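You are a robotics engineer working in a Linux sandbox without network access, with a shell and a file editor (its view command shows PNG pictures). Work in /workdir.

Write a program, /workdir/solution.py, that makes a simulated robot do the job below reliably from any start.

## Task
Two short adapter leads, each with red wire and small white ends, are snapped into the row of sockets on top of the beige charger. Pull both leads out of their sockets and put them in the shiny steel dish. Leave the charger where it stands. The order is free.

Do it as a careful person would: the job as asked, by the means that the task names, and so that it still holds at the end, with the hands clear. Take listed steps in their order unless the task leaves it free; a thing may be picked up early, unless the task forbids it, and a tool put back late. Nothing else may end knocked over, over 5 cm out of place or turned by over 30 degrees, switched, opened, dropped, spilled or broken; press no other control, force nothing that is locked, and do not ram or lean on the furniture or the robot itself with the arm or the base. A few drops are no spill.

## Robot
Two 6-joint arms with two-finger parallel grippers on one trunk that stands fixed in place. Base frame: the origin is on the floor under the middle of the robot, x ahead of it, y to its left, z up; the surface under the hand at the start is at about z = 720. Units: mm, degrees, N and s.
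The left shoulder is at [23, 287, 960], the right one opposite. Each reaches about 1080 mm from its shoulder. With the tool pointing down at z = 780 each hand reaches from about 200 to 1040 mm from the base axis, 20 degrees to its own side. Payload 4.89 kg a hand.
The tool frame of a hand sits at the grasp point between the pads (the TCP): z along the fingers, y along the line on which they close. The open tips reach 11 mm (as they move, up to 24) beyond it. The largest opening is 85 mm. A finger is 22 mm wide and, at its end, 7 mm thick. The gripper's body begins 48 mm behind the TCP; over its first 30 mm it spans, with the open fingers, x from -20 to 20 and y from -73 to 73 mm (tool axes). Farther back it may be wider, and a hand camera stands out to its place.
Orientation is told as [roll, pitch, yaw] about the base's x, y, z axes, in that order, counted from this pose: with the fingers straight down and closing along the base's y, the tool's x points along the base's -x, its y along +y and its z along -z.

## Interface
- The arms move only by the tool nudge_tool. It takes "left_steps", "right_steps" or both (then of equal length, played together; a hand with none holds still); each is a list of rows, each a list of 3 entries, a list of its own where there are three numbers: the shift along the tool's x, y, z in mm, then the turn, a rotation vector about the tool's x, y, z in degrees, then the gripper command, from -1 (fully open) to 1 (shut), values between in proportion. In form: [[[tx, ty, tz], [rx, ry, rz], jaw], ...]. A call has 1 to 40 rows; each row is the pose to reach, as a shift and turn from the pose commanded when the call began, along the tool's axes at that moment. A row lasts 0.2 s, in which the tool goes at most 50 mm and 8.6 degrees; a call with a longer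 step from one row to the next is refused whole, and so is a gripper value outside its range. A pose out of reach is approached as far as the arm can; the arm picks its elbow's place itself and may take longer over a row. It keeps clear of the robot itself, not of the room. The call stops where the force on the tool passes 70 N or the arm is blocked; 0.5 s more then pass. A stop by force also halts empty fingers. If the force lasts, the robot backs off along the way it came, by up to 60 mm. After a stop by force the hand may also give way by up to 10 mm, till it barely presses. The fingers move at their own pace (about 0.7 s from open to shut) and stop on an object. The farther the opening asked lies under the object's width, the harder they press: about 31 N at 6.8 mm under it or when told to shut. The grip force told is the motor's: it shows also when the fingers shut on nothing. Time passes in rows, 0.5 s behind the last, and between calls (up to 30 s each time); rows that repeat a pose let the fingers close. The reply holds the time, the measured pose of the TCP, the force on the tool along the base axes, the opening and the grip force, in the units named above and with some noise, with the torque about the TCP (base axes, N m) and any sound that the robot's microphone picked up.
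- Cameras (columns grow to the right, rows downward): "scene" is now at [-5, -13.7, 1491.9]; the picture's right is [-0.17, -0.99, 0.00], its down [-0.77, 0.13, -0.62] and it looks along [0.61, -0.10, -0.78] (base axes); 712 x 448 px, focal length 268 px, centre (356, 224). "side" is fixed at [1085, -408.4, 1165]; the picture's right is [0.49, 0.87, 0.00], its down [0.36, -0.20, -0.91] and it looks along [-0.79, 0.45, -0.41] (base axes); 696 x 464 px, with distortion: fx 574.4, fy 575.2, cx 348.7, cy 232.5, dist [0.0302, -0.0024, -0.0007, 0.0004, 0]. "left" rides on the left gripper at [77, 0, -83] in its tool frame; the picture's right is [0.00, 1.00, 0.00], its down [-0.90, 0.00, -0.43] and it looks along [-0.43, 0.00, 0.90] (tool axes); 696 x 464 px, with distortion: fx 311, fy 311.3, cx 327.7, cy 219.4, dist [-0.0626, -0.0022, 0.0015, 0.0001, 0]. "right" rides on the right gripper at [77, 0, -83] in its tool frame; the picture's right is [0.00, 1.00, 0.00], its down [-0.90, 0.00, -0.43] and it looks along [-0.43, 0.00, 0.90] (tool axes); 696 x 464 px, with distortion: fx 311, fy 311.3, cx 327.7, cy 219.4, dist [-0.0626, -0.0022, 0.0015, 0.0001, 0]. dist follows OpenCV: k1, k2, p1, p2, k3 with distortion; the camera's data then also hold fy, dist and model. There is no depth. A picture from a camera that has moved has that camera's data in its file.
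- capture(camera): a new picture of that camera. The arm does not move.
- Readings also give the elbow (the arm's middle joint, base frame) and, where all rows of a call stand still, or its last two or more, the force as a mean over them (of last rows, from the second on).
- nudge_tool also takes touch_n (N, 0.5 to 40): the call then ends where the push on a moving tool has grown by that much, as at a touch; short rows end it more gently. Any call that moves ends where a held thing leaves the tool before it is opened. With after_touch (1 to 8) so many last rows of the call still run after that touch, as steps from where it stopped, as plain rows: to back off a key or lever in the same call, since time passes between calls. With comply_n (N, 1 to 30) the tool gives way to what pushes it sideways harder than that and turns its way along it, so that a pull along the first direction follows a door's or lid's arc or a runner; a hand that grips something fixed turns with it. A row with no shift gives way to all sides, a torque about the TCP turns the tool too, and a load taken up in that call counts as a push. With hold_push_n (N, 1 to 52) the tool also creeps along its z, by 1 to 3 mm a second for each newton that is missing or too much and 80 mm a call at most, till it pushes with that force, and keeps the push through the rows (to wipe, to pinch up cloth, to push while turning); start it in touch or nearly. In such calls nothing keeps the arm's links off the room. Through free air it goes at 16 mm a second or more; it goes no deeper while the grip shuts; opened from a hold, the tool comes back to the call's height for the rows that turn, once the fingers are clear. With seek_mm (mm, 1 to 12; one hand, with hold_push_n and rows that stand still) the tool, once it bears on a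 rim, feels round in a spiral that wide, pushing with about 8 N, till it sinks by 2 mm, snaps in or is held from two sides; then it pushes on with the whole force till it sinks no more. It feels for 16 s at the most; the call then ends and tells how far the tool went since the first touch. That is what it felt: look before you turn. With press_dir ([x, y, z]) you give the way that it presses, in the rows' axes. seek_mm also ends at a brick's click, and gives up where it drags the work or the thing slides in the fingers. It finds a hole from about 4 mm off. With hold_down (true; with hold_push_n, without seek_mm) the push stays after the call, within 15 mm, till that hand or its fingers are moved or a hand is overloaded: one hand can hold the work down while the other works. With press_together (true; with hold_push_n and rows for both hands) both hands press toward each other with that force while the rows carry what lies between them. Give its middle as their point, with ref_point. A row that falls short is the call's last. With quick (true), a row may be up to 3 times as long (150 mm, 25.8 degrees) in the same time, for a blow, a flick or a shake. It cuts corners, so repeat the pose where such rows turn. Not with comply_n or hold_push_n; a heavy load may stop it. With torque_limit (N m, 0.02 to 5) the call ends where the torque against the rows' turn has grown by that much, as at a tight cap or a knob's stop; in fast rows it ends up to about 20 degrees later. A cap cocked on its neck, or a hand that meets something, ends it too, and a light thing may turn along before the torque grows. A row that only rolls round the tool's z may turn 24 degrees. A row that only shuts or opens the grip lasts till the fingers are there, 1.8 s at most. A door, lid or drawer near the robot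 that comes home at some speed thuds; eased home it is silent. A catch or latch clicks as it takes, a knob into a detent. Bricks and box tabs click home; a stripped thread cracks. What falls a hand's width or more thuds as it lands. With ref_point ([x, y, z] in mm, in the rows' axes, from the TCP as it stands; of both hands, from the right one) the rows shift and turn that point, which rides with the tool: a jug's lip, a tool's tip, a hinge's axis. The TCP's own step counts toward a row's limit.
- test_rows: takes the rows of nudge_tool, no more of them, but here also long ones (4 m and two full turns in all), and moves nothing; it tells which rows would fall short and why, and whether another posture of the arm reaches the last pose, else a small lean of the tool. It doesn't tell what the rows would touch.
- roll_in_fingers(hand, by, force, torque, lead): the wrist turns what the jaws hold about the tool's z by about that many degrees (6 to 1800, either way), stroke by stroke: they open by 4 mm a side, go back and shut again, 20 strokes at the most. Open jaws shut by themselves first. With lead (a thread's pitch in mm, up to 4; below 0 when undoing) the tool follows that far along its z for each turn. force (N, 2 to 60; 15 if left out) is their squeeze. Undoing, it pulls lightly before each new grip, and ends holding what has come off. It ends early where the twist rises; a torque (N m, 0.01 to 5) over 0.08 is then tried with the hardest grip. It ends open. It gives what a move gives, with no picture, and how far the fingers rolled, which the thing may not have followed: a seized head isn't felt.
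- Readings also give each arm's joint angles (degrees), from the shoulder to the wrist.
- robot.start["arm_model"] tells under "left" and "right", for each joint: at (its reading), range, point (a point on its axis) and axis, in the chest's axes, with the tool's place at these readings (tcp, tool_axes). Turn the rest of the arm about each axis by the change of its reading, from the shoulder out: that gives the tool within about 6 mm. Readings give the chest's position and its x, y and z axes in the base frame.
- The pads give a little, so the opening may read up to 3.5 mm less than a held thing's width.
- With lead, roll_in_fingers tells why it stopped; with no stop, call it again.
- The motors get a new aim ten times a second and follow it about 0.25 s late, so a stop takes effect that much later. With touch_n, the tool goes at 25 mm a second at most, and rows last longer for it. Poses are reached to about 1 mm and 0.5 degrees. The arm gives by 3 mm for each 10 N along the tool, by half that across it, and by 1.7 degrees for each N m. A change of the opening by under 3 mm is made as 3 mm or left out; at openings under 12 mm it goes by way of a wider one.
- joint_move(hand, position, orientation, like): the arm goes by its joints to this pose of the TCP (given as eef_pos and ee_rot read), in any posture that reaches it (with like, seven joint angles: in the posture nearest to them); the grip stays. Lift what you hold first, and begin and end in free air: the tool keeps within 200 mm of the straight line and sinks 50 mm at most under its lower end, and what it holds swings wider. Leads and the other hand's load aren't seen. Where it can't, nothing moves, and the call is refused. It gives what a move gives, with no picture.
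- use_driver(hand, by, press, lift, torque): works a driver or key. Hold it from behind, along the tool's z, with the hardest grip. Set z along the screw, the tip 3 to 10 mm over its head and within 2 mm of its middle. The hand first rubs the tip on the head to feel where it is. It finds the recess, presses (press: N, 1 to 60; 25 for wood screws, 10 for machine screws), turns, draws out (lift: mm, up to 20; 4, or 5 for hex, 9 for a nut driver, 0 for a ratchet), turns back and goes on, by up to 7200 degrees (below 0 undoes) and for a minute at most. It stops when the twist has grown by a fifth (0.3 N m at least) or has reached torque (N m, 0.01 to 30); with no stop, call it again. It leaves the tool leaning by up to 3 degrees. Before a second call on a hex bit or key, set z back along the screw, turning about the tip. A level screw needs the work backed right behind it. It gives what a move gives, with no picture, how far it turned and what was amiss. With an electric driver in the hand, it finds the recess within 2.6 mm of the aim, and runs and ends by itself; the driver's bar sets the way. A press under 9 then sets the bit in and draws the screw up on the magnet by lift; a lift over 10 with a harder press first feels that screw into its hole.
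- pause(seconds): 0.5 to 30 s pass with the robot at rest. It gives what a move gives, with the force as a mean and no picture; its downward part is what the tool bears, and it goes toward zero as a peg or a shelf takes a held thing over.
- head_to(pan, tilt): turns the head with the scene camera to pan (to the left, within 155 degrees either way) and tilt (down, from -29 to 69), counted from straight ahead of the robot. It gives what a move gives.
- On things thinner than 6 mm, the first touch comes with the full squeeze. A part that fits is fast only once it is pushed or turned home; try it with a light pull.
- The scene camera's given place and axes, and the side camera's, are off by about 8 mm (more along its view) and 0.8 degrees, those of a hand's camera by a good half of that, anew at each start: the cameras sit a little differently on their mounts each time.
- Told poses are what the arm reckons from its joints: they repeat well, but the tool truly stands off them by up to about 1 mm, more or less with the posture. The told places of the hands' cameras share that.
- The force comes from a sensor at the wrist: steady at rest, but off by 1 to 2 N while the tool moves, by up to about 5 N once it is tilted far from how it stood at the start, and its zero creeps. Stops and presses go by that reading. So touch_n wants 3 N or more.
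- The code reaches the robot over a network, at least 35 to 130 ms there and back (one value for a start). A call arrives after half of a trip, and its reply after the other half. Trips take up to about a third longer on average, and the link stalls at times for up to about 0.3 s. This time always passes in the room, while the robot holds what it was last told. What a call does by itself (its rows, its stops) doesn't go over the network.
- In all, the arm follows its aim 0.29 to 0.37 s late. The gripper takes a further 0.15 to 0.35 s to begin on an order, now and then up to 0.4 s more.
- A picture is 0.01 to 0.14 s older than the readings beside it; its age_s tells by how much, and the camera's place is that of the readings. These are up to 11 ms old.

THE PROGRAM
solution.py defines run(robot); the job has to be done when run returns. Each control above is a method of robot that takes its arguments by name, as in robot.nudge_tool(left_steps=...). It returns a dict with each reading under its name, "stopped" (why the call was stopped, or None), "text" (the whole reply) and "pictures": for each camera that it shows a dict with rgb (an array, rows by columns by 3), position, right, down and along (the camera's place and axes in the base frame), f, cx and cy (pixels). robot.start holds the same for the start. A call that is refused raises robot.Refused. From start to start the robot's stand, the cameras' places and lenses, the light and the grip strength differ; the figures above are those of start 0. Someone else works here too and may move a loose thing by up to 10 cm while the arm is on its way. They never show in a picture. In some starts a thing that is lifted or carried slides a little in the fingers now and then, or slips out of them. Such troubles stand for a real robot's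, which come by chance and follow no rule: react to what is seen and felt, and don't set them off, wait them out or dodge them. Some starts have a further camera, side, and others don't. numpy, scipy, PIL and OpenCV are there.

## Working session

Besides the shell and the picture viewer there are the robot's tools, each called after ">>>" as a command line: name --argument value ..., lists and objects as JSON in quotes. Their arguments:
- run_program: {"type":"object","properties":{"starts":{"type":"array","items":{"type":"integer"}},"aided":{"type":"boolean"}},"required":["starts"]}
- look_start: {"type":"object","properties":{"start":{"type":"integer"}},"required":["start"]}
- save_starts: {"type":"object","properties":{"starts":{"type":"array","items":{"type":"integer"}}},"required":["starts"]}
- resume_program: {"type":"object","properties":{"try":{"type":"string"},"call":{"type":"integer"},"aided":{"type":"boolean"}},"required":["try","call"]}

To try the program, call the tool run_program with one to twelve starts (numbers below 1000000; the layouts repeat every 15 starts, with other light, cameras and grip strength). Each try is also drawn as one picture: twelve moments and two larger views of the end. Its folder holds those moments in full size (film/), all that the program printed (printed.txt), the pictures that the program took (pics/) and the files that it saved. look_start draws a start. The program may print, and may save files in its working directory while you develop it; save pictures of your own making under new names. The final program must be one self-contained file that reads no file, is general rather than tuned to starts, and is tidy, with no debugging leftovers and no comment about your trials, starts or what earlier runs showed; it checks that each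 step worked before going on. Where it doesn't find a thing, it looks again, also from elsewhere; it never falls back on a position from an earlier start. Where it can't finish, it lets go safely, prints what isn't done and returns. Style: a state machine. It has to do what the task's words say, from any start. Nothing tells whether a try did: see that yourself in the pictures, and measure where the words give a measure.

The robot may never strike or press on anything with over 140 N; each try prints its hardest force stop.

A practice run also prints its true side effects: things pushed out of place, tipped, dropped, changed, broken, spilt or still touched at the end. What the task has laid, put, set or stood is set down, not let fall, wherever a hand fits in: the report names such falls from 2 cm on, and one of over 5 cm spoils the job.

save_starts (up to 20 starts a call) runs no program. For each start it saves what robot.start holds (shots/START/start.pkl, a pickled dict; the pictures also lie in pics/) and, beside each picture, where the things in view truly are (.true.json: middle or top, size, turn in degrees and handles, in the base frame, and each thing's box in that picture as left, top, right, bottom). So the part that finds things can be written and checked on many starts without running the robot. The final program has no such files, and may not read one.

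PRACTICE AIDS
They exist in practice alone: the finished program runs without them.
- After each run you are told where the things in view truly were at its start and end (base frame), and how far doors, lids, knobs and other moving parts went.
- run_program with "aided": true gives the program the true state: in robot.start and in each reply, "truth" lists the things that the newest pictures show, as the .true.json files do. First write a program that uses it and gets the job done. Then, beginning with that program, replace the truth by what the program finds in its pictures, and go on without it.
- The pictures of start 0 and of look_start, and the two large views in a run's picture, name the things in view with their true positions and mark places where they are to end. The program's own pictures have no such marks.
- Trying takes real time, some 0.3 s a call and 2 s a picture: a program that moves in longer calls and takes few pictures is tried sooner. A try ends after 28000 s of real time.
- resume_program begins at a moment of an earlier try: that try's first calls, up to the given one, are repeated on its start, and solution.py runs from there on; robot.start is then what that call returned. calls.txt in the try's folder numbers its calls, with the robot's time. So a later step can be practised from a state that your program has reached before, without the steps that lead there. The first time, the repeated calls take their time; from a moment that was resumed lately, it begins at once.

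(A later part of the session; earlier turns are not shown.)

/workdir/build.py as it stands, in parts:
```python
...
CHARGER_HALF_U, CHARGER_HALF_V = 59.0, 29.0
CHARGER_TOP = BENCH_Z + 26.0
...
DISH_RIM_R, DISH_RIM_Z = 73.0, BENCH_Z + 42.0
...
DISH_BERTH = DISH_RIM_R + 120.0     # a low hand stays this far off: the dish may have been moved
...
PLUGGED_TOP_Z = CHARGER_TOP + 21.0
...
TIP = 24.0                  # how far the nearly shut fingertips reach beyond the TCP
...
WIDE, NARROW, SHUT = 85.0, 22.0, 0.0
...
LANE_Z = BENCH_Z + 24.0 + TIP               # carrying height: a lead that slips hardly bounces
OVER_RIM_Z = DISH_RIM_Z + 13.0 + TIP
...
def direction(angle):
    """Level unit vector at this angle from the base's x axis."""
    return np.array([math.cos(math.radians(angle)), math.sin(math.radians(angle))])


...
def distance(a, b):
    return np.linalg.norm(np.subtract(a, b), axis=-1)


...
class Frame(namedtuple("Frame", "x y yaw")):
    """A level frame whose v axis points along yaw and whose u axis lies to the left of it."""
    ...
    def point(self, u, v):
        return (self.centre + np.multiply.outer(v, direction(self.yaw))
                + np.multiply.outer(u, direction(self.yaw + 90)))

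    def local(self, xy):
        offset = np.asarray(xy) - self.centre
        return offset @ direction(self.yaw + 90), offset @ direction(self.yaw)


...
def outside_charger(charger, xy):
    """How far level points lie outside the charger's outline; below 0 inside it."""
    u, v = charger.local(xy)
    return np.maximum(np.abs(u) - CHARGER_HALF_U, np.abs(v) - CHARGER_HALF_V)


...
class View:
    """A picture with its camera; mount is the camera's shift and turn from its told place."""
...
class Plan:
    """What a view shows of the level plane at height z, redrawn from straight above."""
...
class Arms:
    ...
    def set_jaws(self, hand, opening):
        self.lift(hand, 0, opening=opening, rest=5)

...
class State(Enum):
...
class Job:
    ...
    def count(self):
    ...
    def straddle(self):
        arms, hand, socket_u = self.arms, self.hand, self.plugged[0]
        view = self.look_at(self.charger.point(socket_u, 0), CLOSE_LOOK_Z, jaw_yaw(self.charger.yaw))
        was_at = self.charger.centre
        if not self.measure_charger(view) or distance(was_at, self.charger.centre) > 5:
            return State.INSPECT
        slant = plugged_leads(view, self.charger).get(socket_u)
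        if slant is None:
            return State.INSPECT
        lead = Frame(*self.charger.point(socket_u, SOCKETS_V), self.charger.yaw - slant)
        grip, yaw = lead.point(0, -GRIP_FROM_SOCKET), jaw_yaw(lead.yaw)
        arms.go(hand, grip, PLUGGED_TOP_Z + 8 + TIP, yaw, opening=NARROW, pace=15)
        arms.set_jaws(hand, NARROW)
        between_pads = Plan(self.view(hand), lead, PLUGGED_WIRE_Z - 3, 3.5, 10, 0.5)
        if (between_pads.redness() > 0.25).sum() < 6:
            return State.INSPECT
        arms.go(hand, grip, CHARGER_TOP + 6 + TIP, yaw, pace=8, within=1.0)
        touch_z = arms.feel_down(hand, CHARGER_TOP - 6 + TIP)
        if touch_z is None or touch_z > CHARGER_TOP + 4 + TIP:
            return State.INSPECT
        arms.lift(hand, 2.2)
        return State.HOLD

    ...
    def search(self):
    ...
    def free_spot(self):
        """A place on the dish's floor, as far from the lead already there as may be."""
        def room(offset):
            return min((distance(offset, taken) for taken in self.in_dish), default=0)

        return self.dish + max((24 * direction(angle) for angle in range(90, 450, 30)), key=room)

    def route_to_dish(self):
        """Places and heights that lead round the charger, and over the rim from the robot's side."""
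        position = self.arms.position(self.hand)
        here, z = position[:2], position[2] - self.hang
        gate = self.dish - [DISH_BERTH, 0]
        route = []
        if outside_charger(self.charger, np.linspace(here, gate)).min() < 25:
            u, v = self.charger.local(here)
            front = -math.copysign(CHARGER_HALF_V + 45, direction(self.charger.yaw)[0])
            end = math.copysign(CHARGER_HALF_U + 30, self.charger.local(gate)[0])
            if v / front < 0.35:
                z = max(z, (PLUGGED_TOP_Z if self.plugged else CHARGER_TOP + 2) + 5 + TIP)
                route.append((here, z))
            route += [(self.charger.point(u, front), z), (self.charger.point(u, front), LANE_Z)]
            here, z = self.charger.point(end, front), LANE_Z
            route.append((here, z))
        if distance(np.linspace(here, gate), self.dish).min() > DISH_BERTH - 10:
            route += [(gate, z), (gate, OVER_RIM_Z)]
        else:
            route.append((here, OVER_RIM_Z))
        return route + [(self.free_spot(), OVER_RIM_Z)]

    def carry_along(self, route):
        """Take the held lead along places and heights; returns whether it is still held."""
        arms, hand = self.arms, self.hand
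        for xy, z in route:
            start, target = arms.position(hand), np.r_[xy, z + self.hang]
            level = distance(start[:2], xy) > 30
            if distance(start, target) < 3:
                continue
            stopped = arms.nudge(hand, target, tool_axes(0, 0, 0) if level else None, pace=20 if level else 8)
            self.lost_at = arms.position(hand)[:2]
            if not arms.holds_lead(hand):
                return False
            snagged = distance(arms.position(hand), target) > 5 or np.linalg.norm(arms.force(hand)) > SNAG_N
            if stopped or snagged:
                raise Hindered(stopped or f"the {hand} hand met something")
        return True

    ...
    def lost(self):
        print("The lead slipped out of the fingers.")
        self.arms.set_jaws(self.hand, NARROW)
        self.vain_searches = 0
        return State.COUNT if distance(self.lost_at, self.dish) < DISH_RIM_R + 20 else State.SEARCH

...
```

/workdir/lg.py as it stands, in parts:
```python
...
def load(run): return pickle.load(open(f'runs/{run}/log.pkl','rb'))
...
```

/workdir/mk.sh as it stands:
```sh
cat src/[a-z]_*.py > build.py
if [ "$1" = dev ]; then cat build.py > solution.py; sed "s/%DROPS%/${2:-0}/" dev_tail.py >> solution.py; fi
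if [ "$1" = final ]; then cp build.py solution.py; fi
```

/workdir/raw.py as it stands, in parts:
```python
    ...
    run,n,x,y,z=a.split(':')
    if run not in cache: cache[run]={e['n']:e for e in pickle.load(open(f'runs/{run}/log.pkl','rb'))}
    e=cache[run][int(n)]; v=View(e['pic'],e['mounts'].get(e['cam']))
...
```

```bash
cd /workdir && cat > dishmove.py <<'E'
import sys,re
for run in sys.argv[1:]:
    L=open(f'runs/{run}/out.txt').read().split('\n'); last=None; li=0
    for i,l in enumerate(L):
        m=re.search(r"'steel', \[([^\]]*)\], ([-\d.]+), (\d+)",l)
        if m:
            cur=[float(x) for x in m[1].split(',')]
            if last and abs(cur[0]-last[0])+abs(cur[1]-last[1])>2:
                print('==',run,last,'->',cur,m[2],m[3])
                for k in L[li:i+8]:
                    k=re.sub(r"\('(steel|beige)'[^)]*\),? ?",'',k).replace('.0,',',').replace("'red a', ",'')
                    if not k.startswith('  ') or 'right' not in k or True: print(k[:150])
            last=cur; li=i
E
python dishmove.py 022_start7 022_start9 | tail -75
```

```text
== 022_start7 [605.0, -135.0, 741.0] -> [594.0, -107.0, 741.0] -90.0 0
  CAP 25 left [([446, 139, 758.0], -90, 0), ([446, 197, 756.0], -90, 0), ]
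  26 t=46.6 left [443.1, 197.8, 775.9] [0, -0.2, -9.3] F=[0, 0.3, -0.2] w=22.4 
  27 t=48.9 left [443.1, 197.8, 770.0] [0, -0.2, -9.3] F=[0.1, -0.1, 0.5] w=22.4 stopped in row 9 (left hand): the force on the tool changed by as muc
  28 t=50.0 left [443, 197.8, 772.1] [0, -0.2, -9.3] F=[0.1, 0.3, -0.1] w=22.4 
STATE HOLD left charger [470.7, 150.4, -0.3] dish [ 605.5 -136.5] plugged [45, -9.0] cand None
  29 t=53.7 right [475.5, -47.6, 876.1] [0.1, 0, -90.4] F=[-0.7, 0.1, 0.2] w=0.0 
  30 t=56.2 right [476.1, 59.4, 823.1] [-0.2, 54.8, -90.5] F=[-2.5, -1.1, -0.6] w=0.0 
  31 t=58.1 right [476.4, 138.8, 778.6] [0.2, 55.1, -89.8] F=[-2.5, -1, -0.9] w=0.0 
  32 t=61.4 right [476.3, 138.7, 768.7] [0.3, 55.1, -89.8] F=[-2.4, -0.8, -0.2] w=0.0 stopped in row 14 (right hand): the force on the tool changed by
  33 t=63.4 right [476.3, 138.7, 768.3] [0.9, 56.2, -89.2] F=[-5.5, -0.9, 24.8] w=0.0 
STATE PULL left charger [470.7, 150.4, -0.3] dish [ 605.5 -136.5] plugged [45, -9.0] cand None
  34 t=65.9 left [442.4, 197.5, 772.5] [0.1, -0.2, -9.3] F=[0.1, -0.1, -0.2] w=6.8  heard: pop
  35 t=69.6 left [442.4, 197.1, 786.0] [0.1, -0.2, -9.3] F=[0.2, 0.1, -0.5] w=6.8 
  36 t=72.5 left [397.3, 198.3, 786.9] [0.1, -0.2, -9.3] F=[0.2, -0.2, -0.3] w=6.8 
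  37 t=74.0 left [396.5, 197.2, 767.7] [0.1, -0.2, -9.3] F=[0.1, -0.1, -0.1] w=6.8 
  38 t=76.0 right [477, 139.7, 783.5] [0.3, 55.1, -89.8] F=[-2.2, -0.9, -1.0] w=0.0 
  39 t=77.5 right [475.6, 59.6, 822.4] [-0.4, 55.1, -90.5] F=[-2.6, -0.1, -0.9] w=0.0 
  40 t=80.0 right [475.6, -48.1, 876.2] [0, 0, -90.4] F=[-0.7, 0.2, 0.1] w=0.0 
  41 t=81.1 right [475.3, -48.2, 899.8] [0, 0, -90.4] F=[-0.3, 0.5, -0.1] w=0.0 
  42 t=84.8 right [449.5, -519.9, 1000.2] [0.3, -0.2, -0.1] F=[-0.8, 0.4, -0.3] w=84.7 
STATE CARRY left charger [470.7, 150.4, -0.3] dish [ 605.5 -136.5] plugged [-9.0] cand None
  43 t=89.1 left [412.6, -135.8, 767.5] [-0.2, -0.1, -0.1] F=[0.1, 0.4, -0.2] w=6.8 
  44 t=90.9 left [413, -136.5, 799.5] [-0.2, -0.1, -0.1] F=[0.3, 0.1, -0.5] w=6.8 
  INJECT at r 90
  46 t=94.5 left [523.3, -136.5, 799.6] [-0.2, 0, -0.1] F=[-0.3, 0.4, -0.2] w=16.7 
The lead slipped out of the fingers.
  47 t=96.8 left [523.3, -136.5, 799.5] [-0.2, 0, -0.1] F=[0.1, 0, 0.1] w=22.0 
STATE COUNT left charger [470.7, 150.4, -0.3] dish [ 605.5 -136.5] plugged [-9.0] cand None
  48 t=98.1 left [523.2, -136.5, 844.8] [-0.2, 0, -0.1] F=[0, -0.4, -0.4] w=22.0 
  49 t=99.6 left [626, -136.6, 844.7] [0.1, 0.2, 0.0] F=[-0.2, -0.1, -0.2] w=85.1 
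  CAP 50 left [([446, 139, 758.0], -90, 0), ([431, -69, 724.0], -62, 33)]
  51 t=101.2 left [615.2, -107.9, 845.5] [0.1, -0.3, 0.0] F=[-0.1, 0, 0.0] w=85.1 
  CAP 52 left [([446, 139, 758.0], -90, 0), ([431, -69, 724.0], -62, 33), ]
  53 t=104.1 left [608, -93, 844.9] [0.1, 0, 50.2] F=[0.2, 0.2, 0.1] w=85.1 
  CAP 54 left [([446, 139, 758.0], -90, 0), ([431, -69, 724.0], -62, 33), ]
  55 t=108.3 left [607.8, -123.4, 845.0] [0.1, 0, -50.1] F=[-0.2, 0.4, -0.2] w=85.1 
  CAP 56 left [([446, 139, 758.0], -90, 0), ([431, -69, 724.0], -62, 33), ]
0 in the dish, 1 still plugged in.
== 022_start9 [605.0, -135.0, 741.0] -> [551.0, -134.0, 741.0] -90.0 0
  CAP 69 left [([446, 139, 758.0], -90, 0), ([573, -214, 723.0], 67, 84), ('green', [854, -418, 757.0], -92, 0)]
  70 t=136.7 left [568.6, -224.9, 815.1] [-0.2, 0.1, 89.7] F=[-0.2, -0.2, 0.4] w=22.4 
  71 t=137.8 left [568.1, -223.5, 815.1] [-0.2, 0.1, 89.2] F=[0.3, 0, 0.4] w=22.4 
  72 t=139.7 left [568, -223.5, 815.1] [-0.2, 0.1, 89.2] F=[0.2, 0.1, 0.5] w=22.4 
  73 t=144.6 left [567.8, -223.7, 755.6] [-0.2, 0.1, 89.2] F=[-0.3, 0.1, 0.2] w=22.4 
  74 t=148.3 left [568.1, -223.8, 744.2] [-0.1, 0.1, 89.2] F=[-0.4, -0.2, 1.2] w=22.4 stopped in row 15 (left hand): the force on the tool changed by 
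  75 t=149.4 left [568, -223.7, 745.3] [-0.2, 0.1, 89.2] F=[-0.3, -0.3, 0.3] w=22.4 
  76 t=151.9 left [568, -223.7, 745.2] [-0.2, 0.1, 89.2] F=[-0.2, -0.2, 0.4] w=4.9 
  77 t=153.5 left [565.8, -231.5, 765.3] [-0.2, 0.1, 89.2] F=[0, 0.1, 0.2] w=0.0 stopped in row 4 (left hand): the held thing left the tool; the comma
The lead slipped out of the fingers.
  78 t=156.0 left [565.8, -231.4, 765.3] [-0.2, 0.1, 89.2] F=[0, 0, 0.1] w=22.0 
STATE SEARCH left charger [469.1, 150.8, 0.1] dish [ 604. -135.] plugged [-9.0] cand [ 567.85670732 -209.04634146]
  79 t=157.5 left [566, -231.4, 869.9] [-0.1, 0.1, 89.2] F=[-0.3, -0.5, 0.1] w=22.0 
  80 t=161.0 left [590.2, -231.4, 870.4] [-0.2, 0.1, 0.0] F=[-1.1, -0.4, 0.1] w=85.1 
  CAP 81 left [([446, 139, 758.0], -90, 0), ([590, -242, 724.0], -73, 33), ('green', [854, -418, 757.0], -92, 0)]
STATE PICK_UP left charger [469.1, 150.8, 0.1] dish [ 604. -135.] plugged [-9.0] cand [ 591.84583333 -242.47916667]
  82 t=162.9 left [592.4, -242.2, 824.8] [0.3, 0, 0.0] F=[0, 0.2, 0.8] w=85.1 
  CAP 83 left [([446, 139, 758.0], -90, 0), ([590, -242, 724.0], -73, 33), ('green', [854, -418, 757.0], -92, 0)]
  84 t=164.4 left [656.8, -242.3, 825.6] [-0.2, 0.1, 0.0] F=[-0.3, 0, 0.3] w=85.1 
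  CAP 85 left [([446, 139, 758.0], -90, 0), ([590, -242, 724.0], -73, 33), ('green', [854, -418, 757.0], -92, 0)]
  86 t=166.3 left [578.9, -245.3, 813.9] [-0.2, -0.3, 9.0] F=[0.2, -0.2, 0.6] w=22.4 
  87 t=167.4 left [578.1, -244.8, 815.0] [0.4, -0.1, 9.0] F=[-0.2, -0.4, 0.5] w=22.4 
```

```bash
cd /workdir && python - <<'E'
import pickle,numpy as np,cv2
from build import *
t=[]
for run in ('022_start3','022_start8','022_start9'):
    L=pickle.load(open(f'runs/{run}/log.pkl','rb'))
    e=L[0]; v=View(e['pic'])
    p=Plan(v,Frame(500,-50,0),720,400,330,1.8)
    im=np.clip(p.rgb,0,255).astype(np.uint8)[::-1,::-1].copy()
    H=im.shape[0]
    for x in (200,250,300,350,400):
        r=int(H/2-(x-500)/1.8); cv2.line(im,(0,r),(30,r),(255,255,0),1); cv2.putText(im,str(x),(32,r+4),0,0.4,(255,255,0))
    t.append(im)
cv2.imwrite('v/c1.png',np.hstack(t)[...,::-1])
E
```

```text
(no output)
```

View /workdir/v/c1.png

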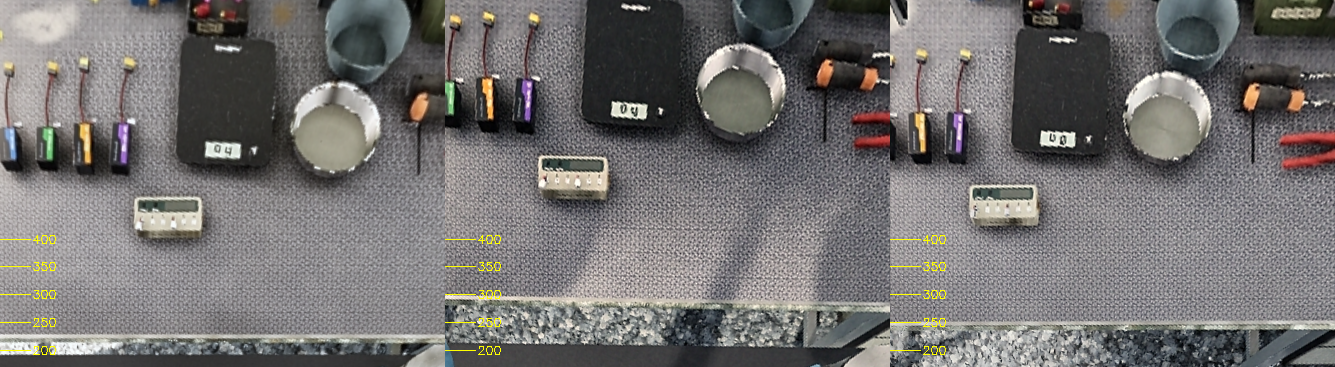

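```bash
cd /workdir && python - <<'E'
def sub(f,a,b):
    s=open(f).read(); assert s.count(a)==1,(f,a,s.count(a)); open(f,'w').write(s.replace(a,b))
g='src/g_job.py'
s=open(g).read()
a=s.index('    def route_to_dish(self):'); b=s.index('    def carry_along(self')
s=s[:a]+'''    def route_to_dish(self):
        """Places and heights that lead low round the charger and, from well off, over the rim."""
        position = self.arms.position(self.hand)
        here, z = position[:2], position[2] - self.hang
        before_dish = self.dish - [DISH_RIM_R + 50, 0]
        route = []
        if outside_charger(self.charger, np.linspace(here, before_dish)).min() < 25:
            u, v = self.charger.local(here)
            front = -math.copysign(CHARGER_HALF_V + 45, direction(self.charger.yaw)[0])
            end = math.copysign(CHARGER_HALF_U + 30, self.charger.local(before_dish)[0])
            if v / front < 0.35:
                z = max(z, (PLUGGED_TOP_Z if self.plugged else CHARGER_TOP + 2) + 5 + TIP)
                route.append((here, z))
            route += [(self.charger.point(u, front), z), (self.charger.point(u, front), LANE_Z)]
            here, z = self.charger.point(end, front), LANE_Z
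            route.append((here, z))
        rise_at = next(xy for xy in np.linspace(here, before_dish) if distance(xy, self.dish) < DISH_BERTH)
        return route + [(rise_at, z), (rise_at, OVER_RIM_Z), (self.free_spot(), OVER_RIM_Z)]

'''+s[b:]
open(g,'w').write(s)
sub(g,'distance(self.lost_at, self.dish) < DISH_RIM_R + 20 else State.SEARCH','distance(self.lost_at, self.dish) < DISH_BERTH - 20 else State.SEARCH')
sub(g,'''            arms.set_jaws(hand, NARROW)
            return State.INSPECT
        self.failed_grips.clear()''','''            arms.set_jaws(hand, NARROW)
            self.in_dish = None
            return State.INSPECT
        self.failed_grips.clear()''')
E
sh mk.sh; sed -n '/def count/,/def straddle/p' src/g_job.py; awk 'length>112' build.py
```

```text
    def count(self):
        self.in_dish = []
        for yaw in (0, 50, -50):
            view = self.view_into_dish(yaw)
            if view is None:
                self.dish = self.in_dish = None
                return State.SURVEY
            self.in_dish = max(self.in_dish, leads_in_dish(view, self.dish), key=len)
            if self.missing() <= 0:
                break
        print(f"{len(self.in_dish)} in the dish, {len(self.plugged)} still plugged in.")
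        return self.next_task()

    def missing(self):
        return LEAD_COUNT - len(self.plugged) - len(self.in_dish)

    def next_task(self, at_charger=False):
        if self.missing() > 0 and self.vain_searches < (1 if self.plugged else 3):
            return State.SEARCH
        if not self.plugged:
            return State.GIVE_UP if self.missing() > 0 else State.DONE
        puller = "right" if direction(self.hold_yaw())[1] > 0 else "left"
        if at_charger and puller == self.hand:
            return State.STRADDLE
        self.hand = puller
        return State.INSPECT

    def straddle(self):
```

```bash
cd /workdir && cat > unused.py <<'E'
import ast,collections
src=open('build.py').read(); t=ast.parse(src)
use=collections.Counter()
for n in ast.walk(t):
    if isinstance(n,ast.Name) and isinstance(n.ctx,ast.Load): use[n.id]+=1
    if isinstance(n,ast.Attribute) and isinstance(n.ctx,ast.Load): use[n.attr]+=1
for n in ast.walk(t):
    if isinstance(n,ast.Name) and isinstance(n.ctx,ast.Store) and not use[n.id] and n.id!='_': print('var',n.id,n.lineno)
    if isinstance(n,ast.Attribute) and isinstance(n.ctx,ast.Store) and not use[n.attr]: print('attr',n.attr,n.lineno)
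    if isinstance(n,ast.FunctionDef) and not use[n.name] and not use[n.name.upper()] and not n.name.startswith('__'): print('def',n.name)
    if isinstance(n,ast.FunctionDef):
        loads={m.id for m in ast.walk(n) if isinstance(m,ast.Name) and isinstance(m.ctx,ast.Load)}
        for m in ast.walk(n):
            if isinstance(m,ast.Name) and isinstance(m.ctx,ast.Store) and m.id not in loads and m.id!='_': print('local',n.name,m.id)
        for a in n.args.args:
            if a.arg not in loads: print('arg',n.name,a.arg)
    if isinstance(n,(ast.Import,ast.ImportFrom)):
        for a in n.names:
            if not use[a.asname or a.name]: print('import',a.name)
E
python unused.py; sh mk.sh final; cp solution.py v/final_v2.py; wc -l solution.py
```

```text
999 solution.py
```

>>> run_program --starts '[101,102,103,104,105,106,107,108,109,110,111,112]'

```text
start 101: the program ran to its end; ended at 242 s after 117 calls; force stops 0; side effects: none; picture: runs/023_start101/film.png
truly, at the start (base frame, mm): red adapter lead middle [446.0, 139.0, 758.0], turned -90.0 degrees; steel parts dish middle [605.0, -135.0, 741.0], turned -90.0 degrees; red adapter lead middle [446.0, 197.0, 756.0], turned -90.0 degrees; green flight battery middle [601.0, 362.0, 733.0], turned -2.0 degrees; kitchen scale tare button middle [581.0, -1.0, 739.0], slid to -0.0 (shut 0.0, open 2.0); blue flight battery middle [601.0, 428.0, 733.0], turned 3.0 degrees; orange flight battery middle [601.0, 298.0, 733.0], turned 1.0 degrees; green battery lead middle [674.0, 366.0, 728.0]; hex key middle [600.0, -280.0, 722.0], turned 0.0 degrees; blue battery lead middle [673.0, 438.0, 728.0]; orange battery lead middle [681.0, 306.0, 728.0]; purple flight battery middle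 [601.0, 232.0, 733.0], turned -4.0 degrees; green battery plug middle [737.0, 358.0, 724.0], turned -105.0 degrees; grey wash bowl middle [763.0, -185.0, 747.0], turned -90.0 degrees; sponge middle [585.0, 550.0, 736.0]; purple battery lead middle [681.0, 233.0, 728.0]
truly, at the end (base frame, mm): red adapter lead middle [592.0, -160.0, 737.0], turned 179.0 degrees; steel parts dish middle [605.0, -135.0, 741.0], turned -90.0 degrees; red adapter lead middle [613.0, -117.0, 737.0], turned -31.0 degrees; pliers middle [567.0, -432.0, 728.0], turned -85.0 degrees; blue flight battery middle [601.0, 428.0, 733.0], turned 3.0 degrees; green flight battery middle [601.0, 362.0, 733.0], turned -2.0 degrees; sponge middle [585.0, 550.0, 736.0]; orange flight battery middle [601.0, 298.0, 733.0], turned 1.0 degrees; mug middle [585.0, 660.0, 767.0], turned 30.0 degrees; blue battery lead middle [673.0, 438.0, 728.0]; purple flight battery middle [601.0, 232.0, 733.0], turned -4.0 degrees; blue lens cloth middle [558.0, -852.0, 881.0], its own corners [[457.0, -772.0, 882.0], [476.0, -948.0, 881.0], [653.0, -930.0, 882.0], [634.0, -754.0, 881.0]], 100% lying open; cross screwdriver middle [655.0, -380.0, 735.0], turned -92.0 degrees; green battery lead middle [674.0, 366.0, 728.0]; six-port charger port three middle [455.0, 159.0, 746.0], slid to -0.0 (shut 0.0, open 0.0); lid middle [585.0, 780.0, 930.0], turned -90.0 degrees
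truly, parts that move: kitchen scale tare button slides from 0 (shut) to 2 (open) mm: -0 at the start, -0 to -0 on the way, -0 at the end; six-port charger port three slides from 0 (shut) to 0 (open) mm: -0 at the start, -0 to -0 on the way, -0 at the end; six-port charger power inlet slides from 0 (shut) to 0 (open) mm: -0 at the start, -0 to -0 on the way, -0 at the end; six-port charger store key slides from 0 (shut) to 2 (open) mm: -0 at the start, -0 to -0 on the way, -0 at the end; six-port charger charge key slides from 0 (shut) to 2 (open) mm: -0 at the start, -0 to -0 on the way, -0 at the end; six-port charger port five slides from 0 (shut) to 0 (open) mm: -0 at the start, -0 to -0 on the way, -0 at the end; six-port charger port two slides from 0 (shut) to 0 (open) mm: -0 at the start, -0 to -0 on the way, -0 at the end; six-port charger port six slides from 0 (shut) to 0 (open) mm: -0 at the start, -0 to -0 on the way, -0 at the end
0 in the dish, 2 still plugged in.
The lead slipped out of the fingers.
1 in the dish, 1 still plugged in.
2 in the dish, 0 still plugged in.
Both leads lie in the steel dish.

start 102: the program ran to its end; ended at 206 s after 104 calls; force stops 0; side effects: none; picture: runs/023_start102/film.png
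truly, at the start (base frame, mm): red adapter lead middle [446.0, 89.0, 758.0], turned -90.0 degrees; steel parts dish middle [605.0, -185.0, 741.0], turned -90.0 degrees; red adapter lead middle [446.0, 147.0, 756.0], turned -90.0 degrees; green battery lead middle [674.0, 316.0, 728.0]; orange battery lead middle [681.0, 256.0, 728.0]; green flight battery middle [601.0, 312.0, 733.0], turned -2.0 degrees; green battery plug middle [737.0, 308.0, 724.0], turned -105.0 degrees; orange flight battery middle [601.0, 248.0, 733.0], turned 1.0 degrees; orange battery plug middle [744.0, 251.0, 724.0], turned -102.0 degrees; blue battery lead middle [673.0, 388.0, 728.0]; purple battery lead middle [681.0, 183.0, 728.0]; grey wash bowl middle [763.0, -235.0, 747.0], turned -90.0 degrees; blue flight battery middle [601.0, 378.0, 733.0], turned 3.0 degrees; blue battery plug middle [737.0, 386.0, 724.0], turned -100.0 degrees; purple flight battery middle [601.0, 182.0, 733.0], turned -4.0 degrees; purple battery plug middle [743.0, 172.0, 724.0], turned -107.0 degrees
truly, at the end (base frame, mm): red adapter lead middle [610.0, -214.0, 737.0], turned -180.0 degrees; steel parts dish middle [605.0, -185.0, 741.0], turned -90.0 degrees; red adapter lead middle [607.0, -156.0, 737.0], turned -6.0 degrees; pliers middle [567.0, -482.0, 728.0], turned -85.0 degrees; sponge middle [585.0, 500.0, 736.0]; blue flight battery middle [601.0, 378.0, 733.0], turned 3.0 degrees; mug middle [585.0, 610.0, 767.0], turned 30.0 degrees; green flight battery middle [601.0, 312.0, 733.0], turned -2.0 degrees; cross screwdriver middle [655.0, -430.0, 735.0], turned -92.0 degrees; orange flight battery middle [601.0, 248.0, 733.0], turned 1.0 degrees; hex key middle [600.0, -330.0, 722.0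], turned 0.0 degrees; blue battery lead middle [673.0, 388.0, 728.0]; nut driver middle [700.0, -435.0, 735.0], turned -87.0 degrees; green battery lead middle [674.0, 316.0, 728.0]; six-port charger charge key middle [485.0, 142.0, 746.0], slid to -0.0 (shut 0.0, open 2.0); battery box catch middle [777.0, -465.0, 799.0], turned to 0.0 degrees (shut 0.0, open 90.0)
truly, parts that move: six-port charger store key slides from 0 (shut) to 2 (open) mm: -0 at the start, -0 to -0 on the way, -0 at the end; six-port charger charge key slides from 0 (shut) to 2 (open) mm: -0 at the start, -0 to -0 on the way, -0 at the end; six-port charger port three slides from 0 (shut) to 0 (open) mm: -0 at the start, -0 to -0 on the way, -0 at the end; six-port charger port five slides from 0 (shut) to 0 (open) mm: -0 at the start, -0 to -0 on the way, -0 at the end; six-port charger port two slides from 0 (shut) to 0 (open) mm: -0 at the start, -0 to -0 on the way, -0 at the end; six-port charger port six slides from 0 (shut) to 0 (open) mm: -0 at the start, -0 to -0 on the way, -0 at the end; six-port charger power inlet slides from 0 (shut) to 0 (open) mm: -0 at the start, -0 to -0 on the way, -0 at the end; kitchen scale tare button slides from 0 (shut) to 2 (open) mm: -0 at the start, -0 to -0 on the way, -0 at the end
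0 in the dish, 2 still plugged in.
1 in the dish, 1 still plugged in.
2 in the dish, 0 still plugged in.
Both leads lie in the steel dish.

start 103: the program ran to its end; ended at 249 s after 117 calls; force stops 0; side effects: none; picture: runs/023_start103/film.png
truly, at the start (base frame, mm): red adapter lead middle [446.0, 89.0, 758.0], turned -90.0 degrees; steel parts dish middle [605.0, -185.0, 741.0], turned -90.0 degrees; red adapter lead middle [446.0, 147.0, 756.0], turned -90.0 degrees; hex key middle [600.0, -330.0, 722.0], turned 0.0 degrees; orange flight battery middle [601.0, 248.0, 733.0], turned 1.0 degrees; purple flight battery middle [601.0, 182.0, 733.0], turned -4.0 degrees; cross screwdriver middle [655.0, -430.0, 735.0], turned -92.0 degrees; six-port charger charge key middle [485.0, 142.0, 746.0], slid to -0.0 (shut 0.0, open 2.0); battery box catch middle [777.0, -465.0, 799.0], turned to 0.0 degrees (shut 0.0, open 90.0); six-port charger store key middle [485.0, 122.0, 746.0], slid to -0.0 (shut 0.0, open 2.0); six-port charger port one middle [455.0, 145.0, 746.0], slid to -0.0 (shut 0.0, open 0.0); grey wash bowl middle [763.0, -235.0, 747.0], turned -90.0 degrees; green flight battery middle [601.0, 312.0, 733.0], turned -2.0 degrees; six-port charger port two middle [455.0, 127.0, 746.0], slid to -0.0 (shut 0.0, open 0.0); nut driver middle [700.0, -435.0, 735.0], turned -87.0 degrees; six-port charger port three middle [455.0, 109.0, 746.0], slid to -0.0 (shut 0.0, open 0.0)
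truly, at the end (base frame, mm): red adapter lead middle [618.0, -209.0, 737.0], turned -179.0 degrees; steel parts dish middle [605.0, -185.0, 741.0], turned -90.0 degrees; red adapter lead middle [595.0, -167.0, 738.0], turned 170.0 degrees; pliers middle [567.0, -482.0, 728.0], turned -85.0 degrees; sponge middle [585.0, 500.0, 736.0]; blue flight battery middle [601.0, 378.0, 733.0], turned 3.0 degrees; mug middle [585.0, 610.0, 767.0], turned 30.0 degrees; green flight battery middle [601.0, 312.0, 733.0], turned -2.0 degrees; cross screwdriver middle [655.0, -430.0, 735.0], turned -92.0 degrees; orange flight battery middle [601.0, 248.0, 733.0], turned 1.0 degrees; hex key middle [600.0, -330.0, 722.0], turned 0.0 degrees; blue battery lead middle [673.0, 388.0, 728.0]; nut driver middle [700.0, -435.0, 735.0], turned -87.0 degrees; green battery lead middle [674.0, 316.0, 728.0]; six-port charger charge key middle [485.0, 142.0, 746.0], slid to -0.0 (shut 0.0, open 2.0); battery box catch middle [777.0, -465.0, 799.0], turned to 0.0 degrees (shut 0.0, open 90.0)
truly, parts that move: six-port charger charge key slides from 0 (shut) to 2 (open) mm: -0 at the start, -0 to -0 on the way, -0 at the end; battery box catch turns from 0 (shut) to 90 (open) degrees: 0 at the start, 0 to 0 on the way, 0 at the end; six-port charger store key slides from 0 (shut) to 2 (open) mm: -0 at the start, -0 to -0 on the way, -0 at the end; six-port charger port one slides from 0 (shut) to 0 (open) mm: -0 at the start, -0 to -0 on the way, -0 at the end; six-port charger port two slides from 0 (shut) to 0 (open) mm: -0 at the start, -0 to -0 on the way, -0 at the end; six-port charger port three slides from 0 (shut) to 0 (open) mm: -0 at the start, -0 to -0 on the way, -0 at the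 end; six-port charger port four slides from 0 (shut) to 0 (open) mm: -0 at the start, -0 to -0 on the way, -0 at the end; six-port charger port five slides from 0 (shut) to 0 (open) mm: -0 at the start, -0 to -0 on the way, -0 at the end
0 in the dish, 2 still plugged in.
The lead slipped out of the fingers.
1 in the dish, 1 still plugged in.
2 in the dish, 0 still plugged in.
Both leads lie in the steel dish.

start 104: the program ran to its end; ended at 204 s after 102 calls; force stops 0; side effects: none; picture: runs/023_start104/film.png
truly, at the start (base frame, mm): red adapter lead middle [446.0, 89.0, 758.0], turned -90.0 degrees; steel parts dish middle [605.0, -185.0, 741.0], turned -90.0 degrees; red adapter lead middle [446.0, 147.0, 756.0], turned -90.0 degrees; six-port charger charge key middle [485.0, 142.0, 746.0], slid to -0.0 (shut 0.0, open 2.0); six-port charger store key middle [485.0, 122.0, 746.0], slid to -0.0 (shut 0.0, open 2.0); six-port charger port two middle [455.0, 127.0, 746.0], slid to -0.0 (shut 0.0, open 0.0); orange flight battery middle [601.0, 248.0, 733.0], turned 1.0 degrees; purple flight battery middle [601.0, 182.0, 733.0], turned -4.0 degrees; hex key middle [600.0, -330.0, 722.0], turned 0.0 degrees; grey wash bowl middle [763.0, -235.0, 747.0], turned -90.0 degrees; six-port charger port three middle [455.0, 109.0, 746.0], slid to -0.0 (shut 0.0, open 0.0); kitchen scale tare button middle [581.0, -51.0, 739.0], slid to -0.0 (shut 0.0, open 2.0); green flight battery middle [601.0, 312.0, 733.0], turned -2.0 degrees; beige six-port charger middle [470.0, 100.0, 733.0], turned -90.0 degrees; six-port charger port five middle [455.0, 73.0, 746.0], slid to -0.0 (shut 0.0, open 0.0); six-port charger port six middle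 [455.0, 55.0, 746.0], slid to -0.0 (shut 0.0, open 0.0)
truly, at the end (base frame, mm): red adapter lead middle [606.0, -214.0, 737.0], turned 180.0 degrees; steel parts dish middle [605.0, -185.0, 741.0], turned -90.0 degrees; red adapter lead middle [605.0, -158.0, 737.0], turned -8.0 degrees; pliers middle [567.0, -482.0, 728.0], turned -85.0 degrees; sponge middle [585.0, 500.0, 736.0]; blue flight battery middle [601.0, 378.0, 733.0], turned 3.0 degrees; mug middle [585.0, 610.0, 767.0], turned 30.0 degrees; green flight battery middle [601.0, 312.0, 733.0], turned -2.0 degrees; lid middle [585.0, 730.0, 930.0], turned -90.0 degrees; cross screwdriver middle [655.0, -430.0, 735.0], turned -92.0 degrees; orange flight battery middle [601.0, 248.0, 733.0], turned 1.0 degrees; hex key middle [600.0, -330.0, 722.0], turned 0.0 degrees; blue battery lead middle [673.0, 388.0, 728.0]; nut driver middle [700.0, -435.0, 735.0], turned -87.0 degrees; green battery lead middle [674.0, 316.0, 728.0]; battery box catch middle [777.0, -465.0, 799.0], turned to 0.0 degrees (shut 0.0, open 90.0)
truly, parts that move: six-port charger charge key slides from 0 (shut) to 2 (open) mm: -0 at the start, -0 to -0 on the way, -0 at the end; six-port charger store key slides from 0 (shut) to 2 (open) mm: -0 at the start, -0 to -0 on the way, -0 at the end; six-port charger port two slides from 0 (shut) to 0 (open) mm: -0 at the start, -0 to -0 on the way, -0 at the end; six-port charger port three slides from 0 (shut) to 0 (open) mm: -0 at the start, -0 to -0 on the way, -0 at the end; kitchen scale tare button slides from 0 (shut) to 2 (open) mm: -0 at the start, -0 to -0 on the way, -0 at the end; six-port charger port five slides from 0 (shut) to 0 (open) mm: -0 at the start, -0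 to -0 on the way, -0 at the end; six-port charger port six slides from 0 (shut) to 0 (open) mm: -0 at the start, -0 to -0 on the way, -0 at the end; six-port charger power inlet slides from 0 (shut) to 0 (open) mm: -0 at the start, -0 to -0 on the way, -0 at the end
0 in the dish, 2 still plugged in.
1 in the dish, 1 still plugged in.
2 in the dish, 0 still plugged in.
Both leads lie in the steel dish.

start 105: the program ran to its end; ended at 214 s after 102 calls; force stops 0; side effects: none; picture: runs/023_start105/film.png
truly, at the start (base frame, mm): red adapter lead middle [396.0, 39.0, 758.0], turned -90.0 degrees; steel parts dish middle [555.0, -235.0, 741.0], turned -90.0 degrees; red adapter lead middle [396.0, 97.0, 756.0], turned -90.0 degrees; green flight battery middle [551.0, 262.0, 733.0], turned -2.0 degrees; orange flight battery middle [551.0, 198.0, 733.0], turned 1.0 degrees; green battery lead middle [624.0, 266.0, 728.0]; orange battery lead middle [631.0, 206.0, 728.0]; blue flight battery middle [551.0, 328.0, 733.0], turned 3.0 degrees; blue battery lead middle [623.0, 338.0, 728.0]; green battery plug middle [687.0, 258.0, 724.0], turned -105.0 degrees; purple flight battery middle [551.0, 132.0, 733.0], turned -4.0 degrees; purple battery lead middle [631.0, 133.0, 728.0]; orange battery plug middle [694.0, 201.0, 724.0], turned -102.0 degrees; blue battery plug middle [687.0, 336.0, 724.0], turned -100.0 degrees; hex key middle [550.0, -380.0, 722.0], turned 0.0 degrees; grey wash bowl middle [713.0, -285.0, 747.0], turned -90.0 degrees
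truly, at the end (base frame, mm): red adapter lead middle [555.0, -260.0, 737.0], turned 176.0 degrees; steel parts dish middle [555.0, -235.0, 741.0], turned -90.0 degrees; red adapter lead middle [556.0, -203.0, 737.0], turned -5.0 degrees; pliers middle [517.0, -532.0, 728.0], turned -85.0 degrees; sponge middle [535.0, 450.0, 736.0]; mug middle [535.0, 560.0, 767.0], turned 30.0 degrees; blue flight battery middle [551.0, 328.0, 733.0], turned 3.0 degrees; cross screwdriver middle [605.0, -480.0, 735.0], turned -92.0 degrees; hex key middle [550.0, -380.0, 722.0], turned 0.0 degrees; water bottle middle [535.0, 680.0, 826.0], turned -90.0 degrees; green flight battery middle [551.0, 262.0, 733.0], turned -2.0 degrees; nut driver middle [650.0, -485.0, 735.0], turned -87.0 degrees; battery box catch middle [727.0, -515.0, 799.0], turned to 0.0 degrees (shut 0.0, open 90.0); blue battery lead middle [623.0, 338.0, 728.0]; power supply plug middle [662.0, 391.0, 724.0], turned -164.0 degrees; orange flight battery middle [551.0, 198.0, 733.0], turned 1.0 degrees
truly, parts that move: six-port charger store key slides from 0 (shut) to 2 (open) mm: -0 at the start, -0 to -0 on the way, -0 at the end; six-port charger charge key slides from 0 (shut) to 2 (open) mm: -0 at the start, -0 to -0 on the way, -0 at the end; six-port charger port three slides from 0 (shut) to 0 (open) mm: -0 at the start, -0 to -0 on the way, -0 at the end; six-port charger port two slides from 0 (shut) to 0 (open) mm: -0 at the start, -0 to -0 on the way, -0 at the end; six-port charger port five slides from 0 (shut) to 0 (open) mm: -0 at the start, -0 to -0 on the way, -0 at the end; six-port charger port six slides from 0 (shut) to 0 (open) mm: -0 at the start, -0 to -0 on the way, -0 at the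 end; six-port charger power inlet slides from 0 (shut) to 0 (open) mm: -0 at the start, -0 to -0 on the way, -0 at the end; kitchen scale tare button slides from 0 (shut) to 2 (open) mm: -0 at the start, -0 to -0 on the way, -0 at the end
0 in the dish, 2 still plugged in.
1 in the dish, 1 still plugged in.
2 in the dish, 0 still plugged in.
Both leads lie in the steel dish.

start 106: the program ran to its end; ended at 207 s after 103 calls; force stops 0; side effects: none; picture: runs/023_start106/film.png
truly, at the start (base frame, mm): red adapter lead middle [446.0, 139.0, 758.0], turned -90.0 degrees; steel parts dish middle [605.0, -135.0, 741.0], turned -90.0 degrees; red adapter lead middle [446.0, 197.0, 756.0], turned -90.0 degrees; green battery plug middle [737.0, 358.0, 724.0], turned -105.0 degrees; green battery lead middle [674.0, 366.0, 728.0]; orange battery lead middle [681.0, 306.0, 728.0]; orange battery plug middle [744.0, 301.0, 724.0], turned -102.0 degrees; blue battery plug middle [737.0, 436.0, 724.0], turned -100.0 degrees; blue battery lead middle [673.0, 438.0, 728.0]; green flight battery middle [601.0, 362.0, 733.0], turned -2.0 degrees; purple battery lead middle [681.0, 233.0, 728.0]; orange flight battery middle [601.0, 298.0, 733.0], turned 1.0 degrees; purple battery plug middle [743.0, 222.0, 724.0], turned -107.0 degrees; blue flight battery middle [601.0, 428.0, 733.0], turned 3.0 degrees; power supply plug middle [713.0, 491.0, 724.0], turned -164.0 degrees; broken yellow propeller middle [791.0, 478.0, 723.0], turned -90.0 degrees
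truly, at the end (base frame, mm): red adapter lead middle [605.0, -162.0, 737.0], turned -179.0 degrees; steel parts dish middle [605.0, -135.0, 741.0], turned -90.0 degrees; red adapter lead middle [606.0, -105.0, 737.0], turned -9.0 degrees; pliers middle [567.0, -432.0, 728.0], turned -85.0 degrees; blue flight battery middle [601.0, 428.0, 733.0], turned 3.0 degrees; green flight battery middle [601.0, 362.0, 733.0], turned -2.0 degrees; sponge middle [585.0, 550.0, 736.0]; orange flight battery middle [601.0, 298.0, 733.0], turned 1.0 degrees; mug middle [585.0, 660.0, 767.0], turned 30.0 degrees; blue battery lead middle [673.0, 438.0, 728.0]; purple flight battery middle [601.0, 232.0, 733.0], turned -4.0 degrees; blue lens cloth middle [558.0, -852.0, 881.0], its own corners [[457.0, -772.0, 882.0], [476.0, -948.0, 881.0], [653.0, -930.0, 882.0], [634.0, -754.0, 881.0]], 100% lying open; cross screwdriver middle [655.0, -380.0, 735.0], turned -92.0 degrees; green battery lead middle [674.0, 366.0, 728.0]; beige six-port charger middle [470.0, 150.0, 733.0], turned -90.0 degrees; lid middle [585.0, 780.0, 930.0], turned -90.0 degrees
truly, parts that move: six-port charger store key slides from 0 (shut) to 2 (open) mm: -0 at the start, -0 to -0 on the way, -0 at the end; six-port charger charge key slides from 0 (shut) to 2 (open) mm: -0 at the start, -0 to -0 on the way, -0 at the end; six-port charger power inlet slides from 0 (shut) to 0 (open) mm: -0 at the start, -0 to -0 on the way, -0 at the end; kitchen scale tare button slides from 0 (shut) to 2 (open) mm: -0 at the start, -0 to -0 on the way, -0 at the end; six-port charger port three slides from 0 (shut) to 0 (open) mm: -0 at the start, -0 to -0 on the way, -0 at the end; six-port charger port five slides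 from 0 (shut) to 0 (open) mm: -0 at the start, -0 to -0 on the way, -0 at the end; six-port charger port two slides from 0 (shut) to 0 (open) mm: -0 at the start, -0 to -0 on the way, -0 at the end; six-port charger port six slides from 0 (shut) to 0 (open) mm: -0 at the start, -0 to -0 on the way, -0 at the end
0 in the dish, 2 still plugged in.
1 in the dish, 1 still plugged in.
2 in the dish, 0 still plugged in.
Both leads lie in the steel dish.

start 107: the program ran to its end; ended at 213 s after 104 calls; force stops 0; side effects: none; picture: runs/023_start107/film.png
truly, at the start (base frame, mm): red adapter lead middle [446.0, 89.0, 758.0], turned -90.0 degrees; steel parts dish middle [605.0, -185.0, 741.0], turned -90.0 degrees; red adapter lead middle [446.0, 147.0, 756.0], turned -90.0 degrees; six-port charger charge key middle [485.0, 142.0, 746.0], slid to -0.0 (shut 0.0, open 2.0); six-port charger store key middle [485.0, 122.0, 746.0], slid to -0.0 (shut 0.0, open 2.0); six-port charger port two middle [455.0, 127.0, 746.0], slid to -0.0 (shut 0.0, open 0.0); purple flight battery middle [601.0, 182.0, 733.0], turned -4.0 degrees; orange flight battery middle [601.0, 248.0, 733.0], turned 1.0 degrees; six-port charger port three middle [455.0, 109.0, 746.0], slid to -0.0 (shut 0.0, open 0.0); beige six-port charger middle [470.0, 100.0, 733.0], turned -90.0 degrees; six-port charger port five middle [455.0, 73.0, 746.0], slid to -0.0 (shut 0.0, open 0.0); green flight battery middle [601.0, 312.0, 733.0], turned -2.0 degrees; six-port charger port six middle [455.0, 55.0, 746.0], slid to -0.0 (shut 0.0, open 0.0); hex key middle [600.0, -330.0, 722.0], turned 0.0 degrees; purple battery lead middle [681.0, 183.0, 728.0]; six-port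 charger power inlet middle [470.0, 42.0, 732.0], slid to -0.0 (shut 0.0, open 0.0)
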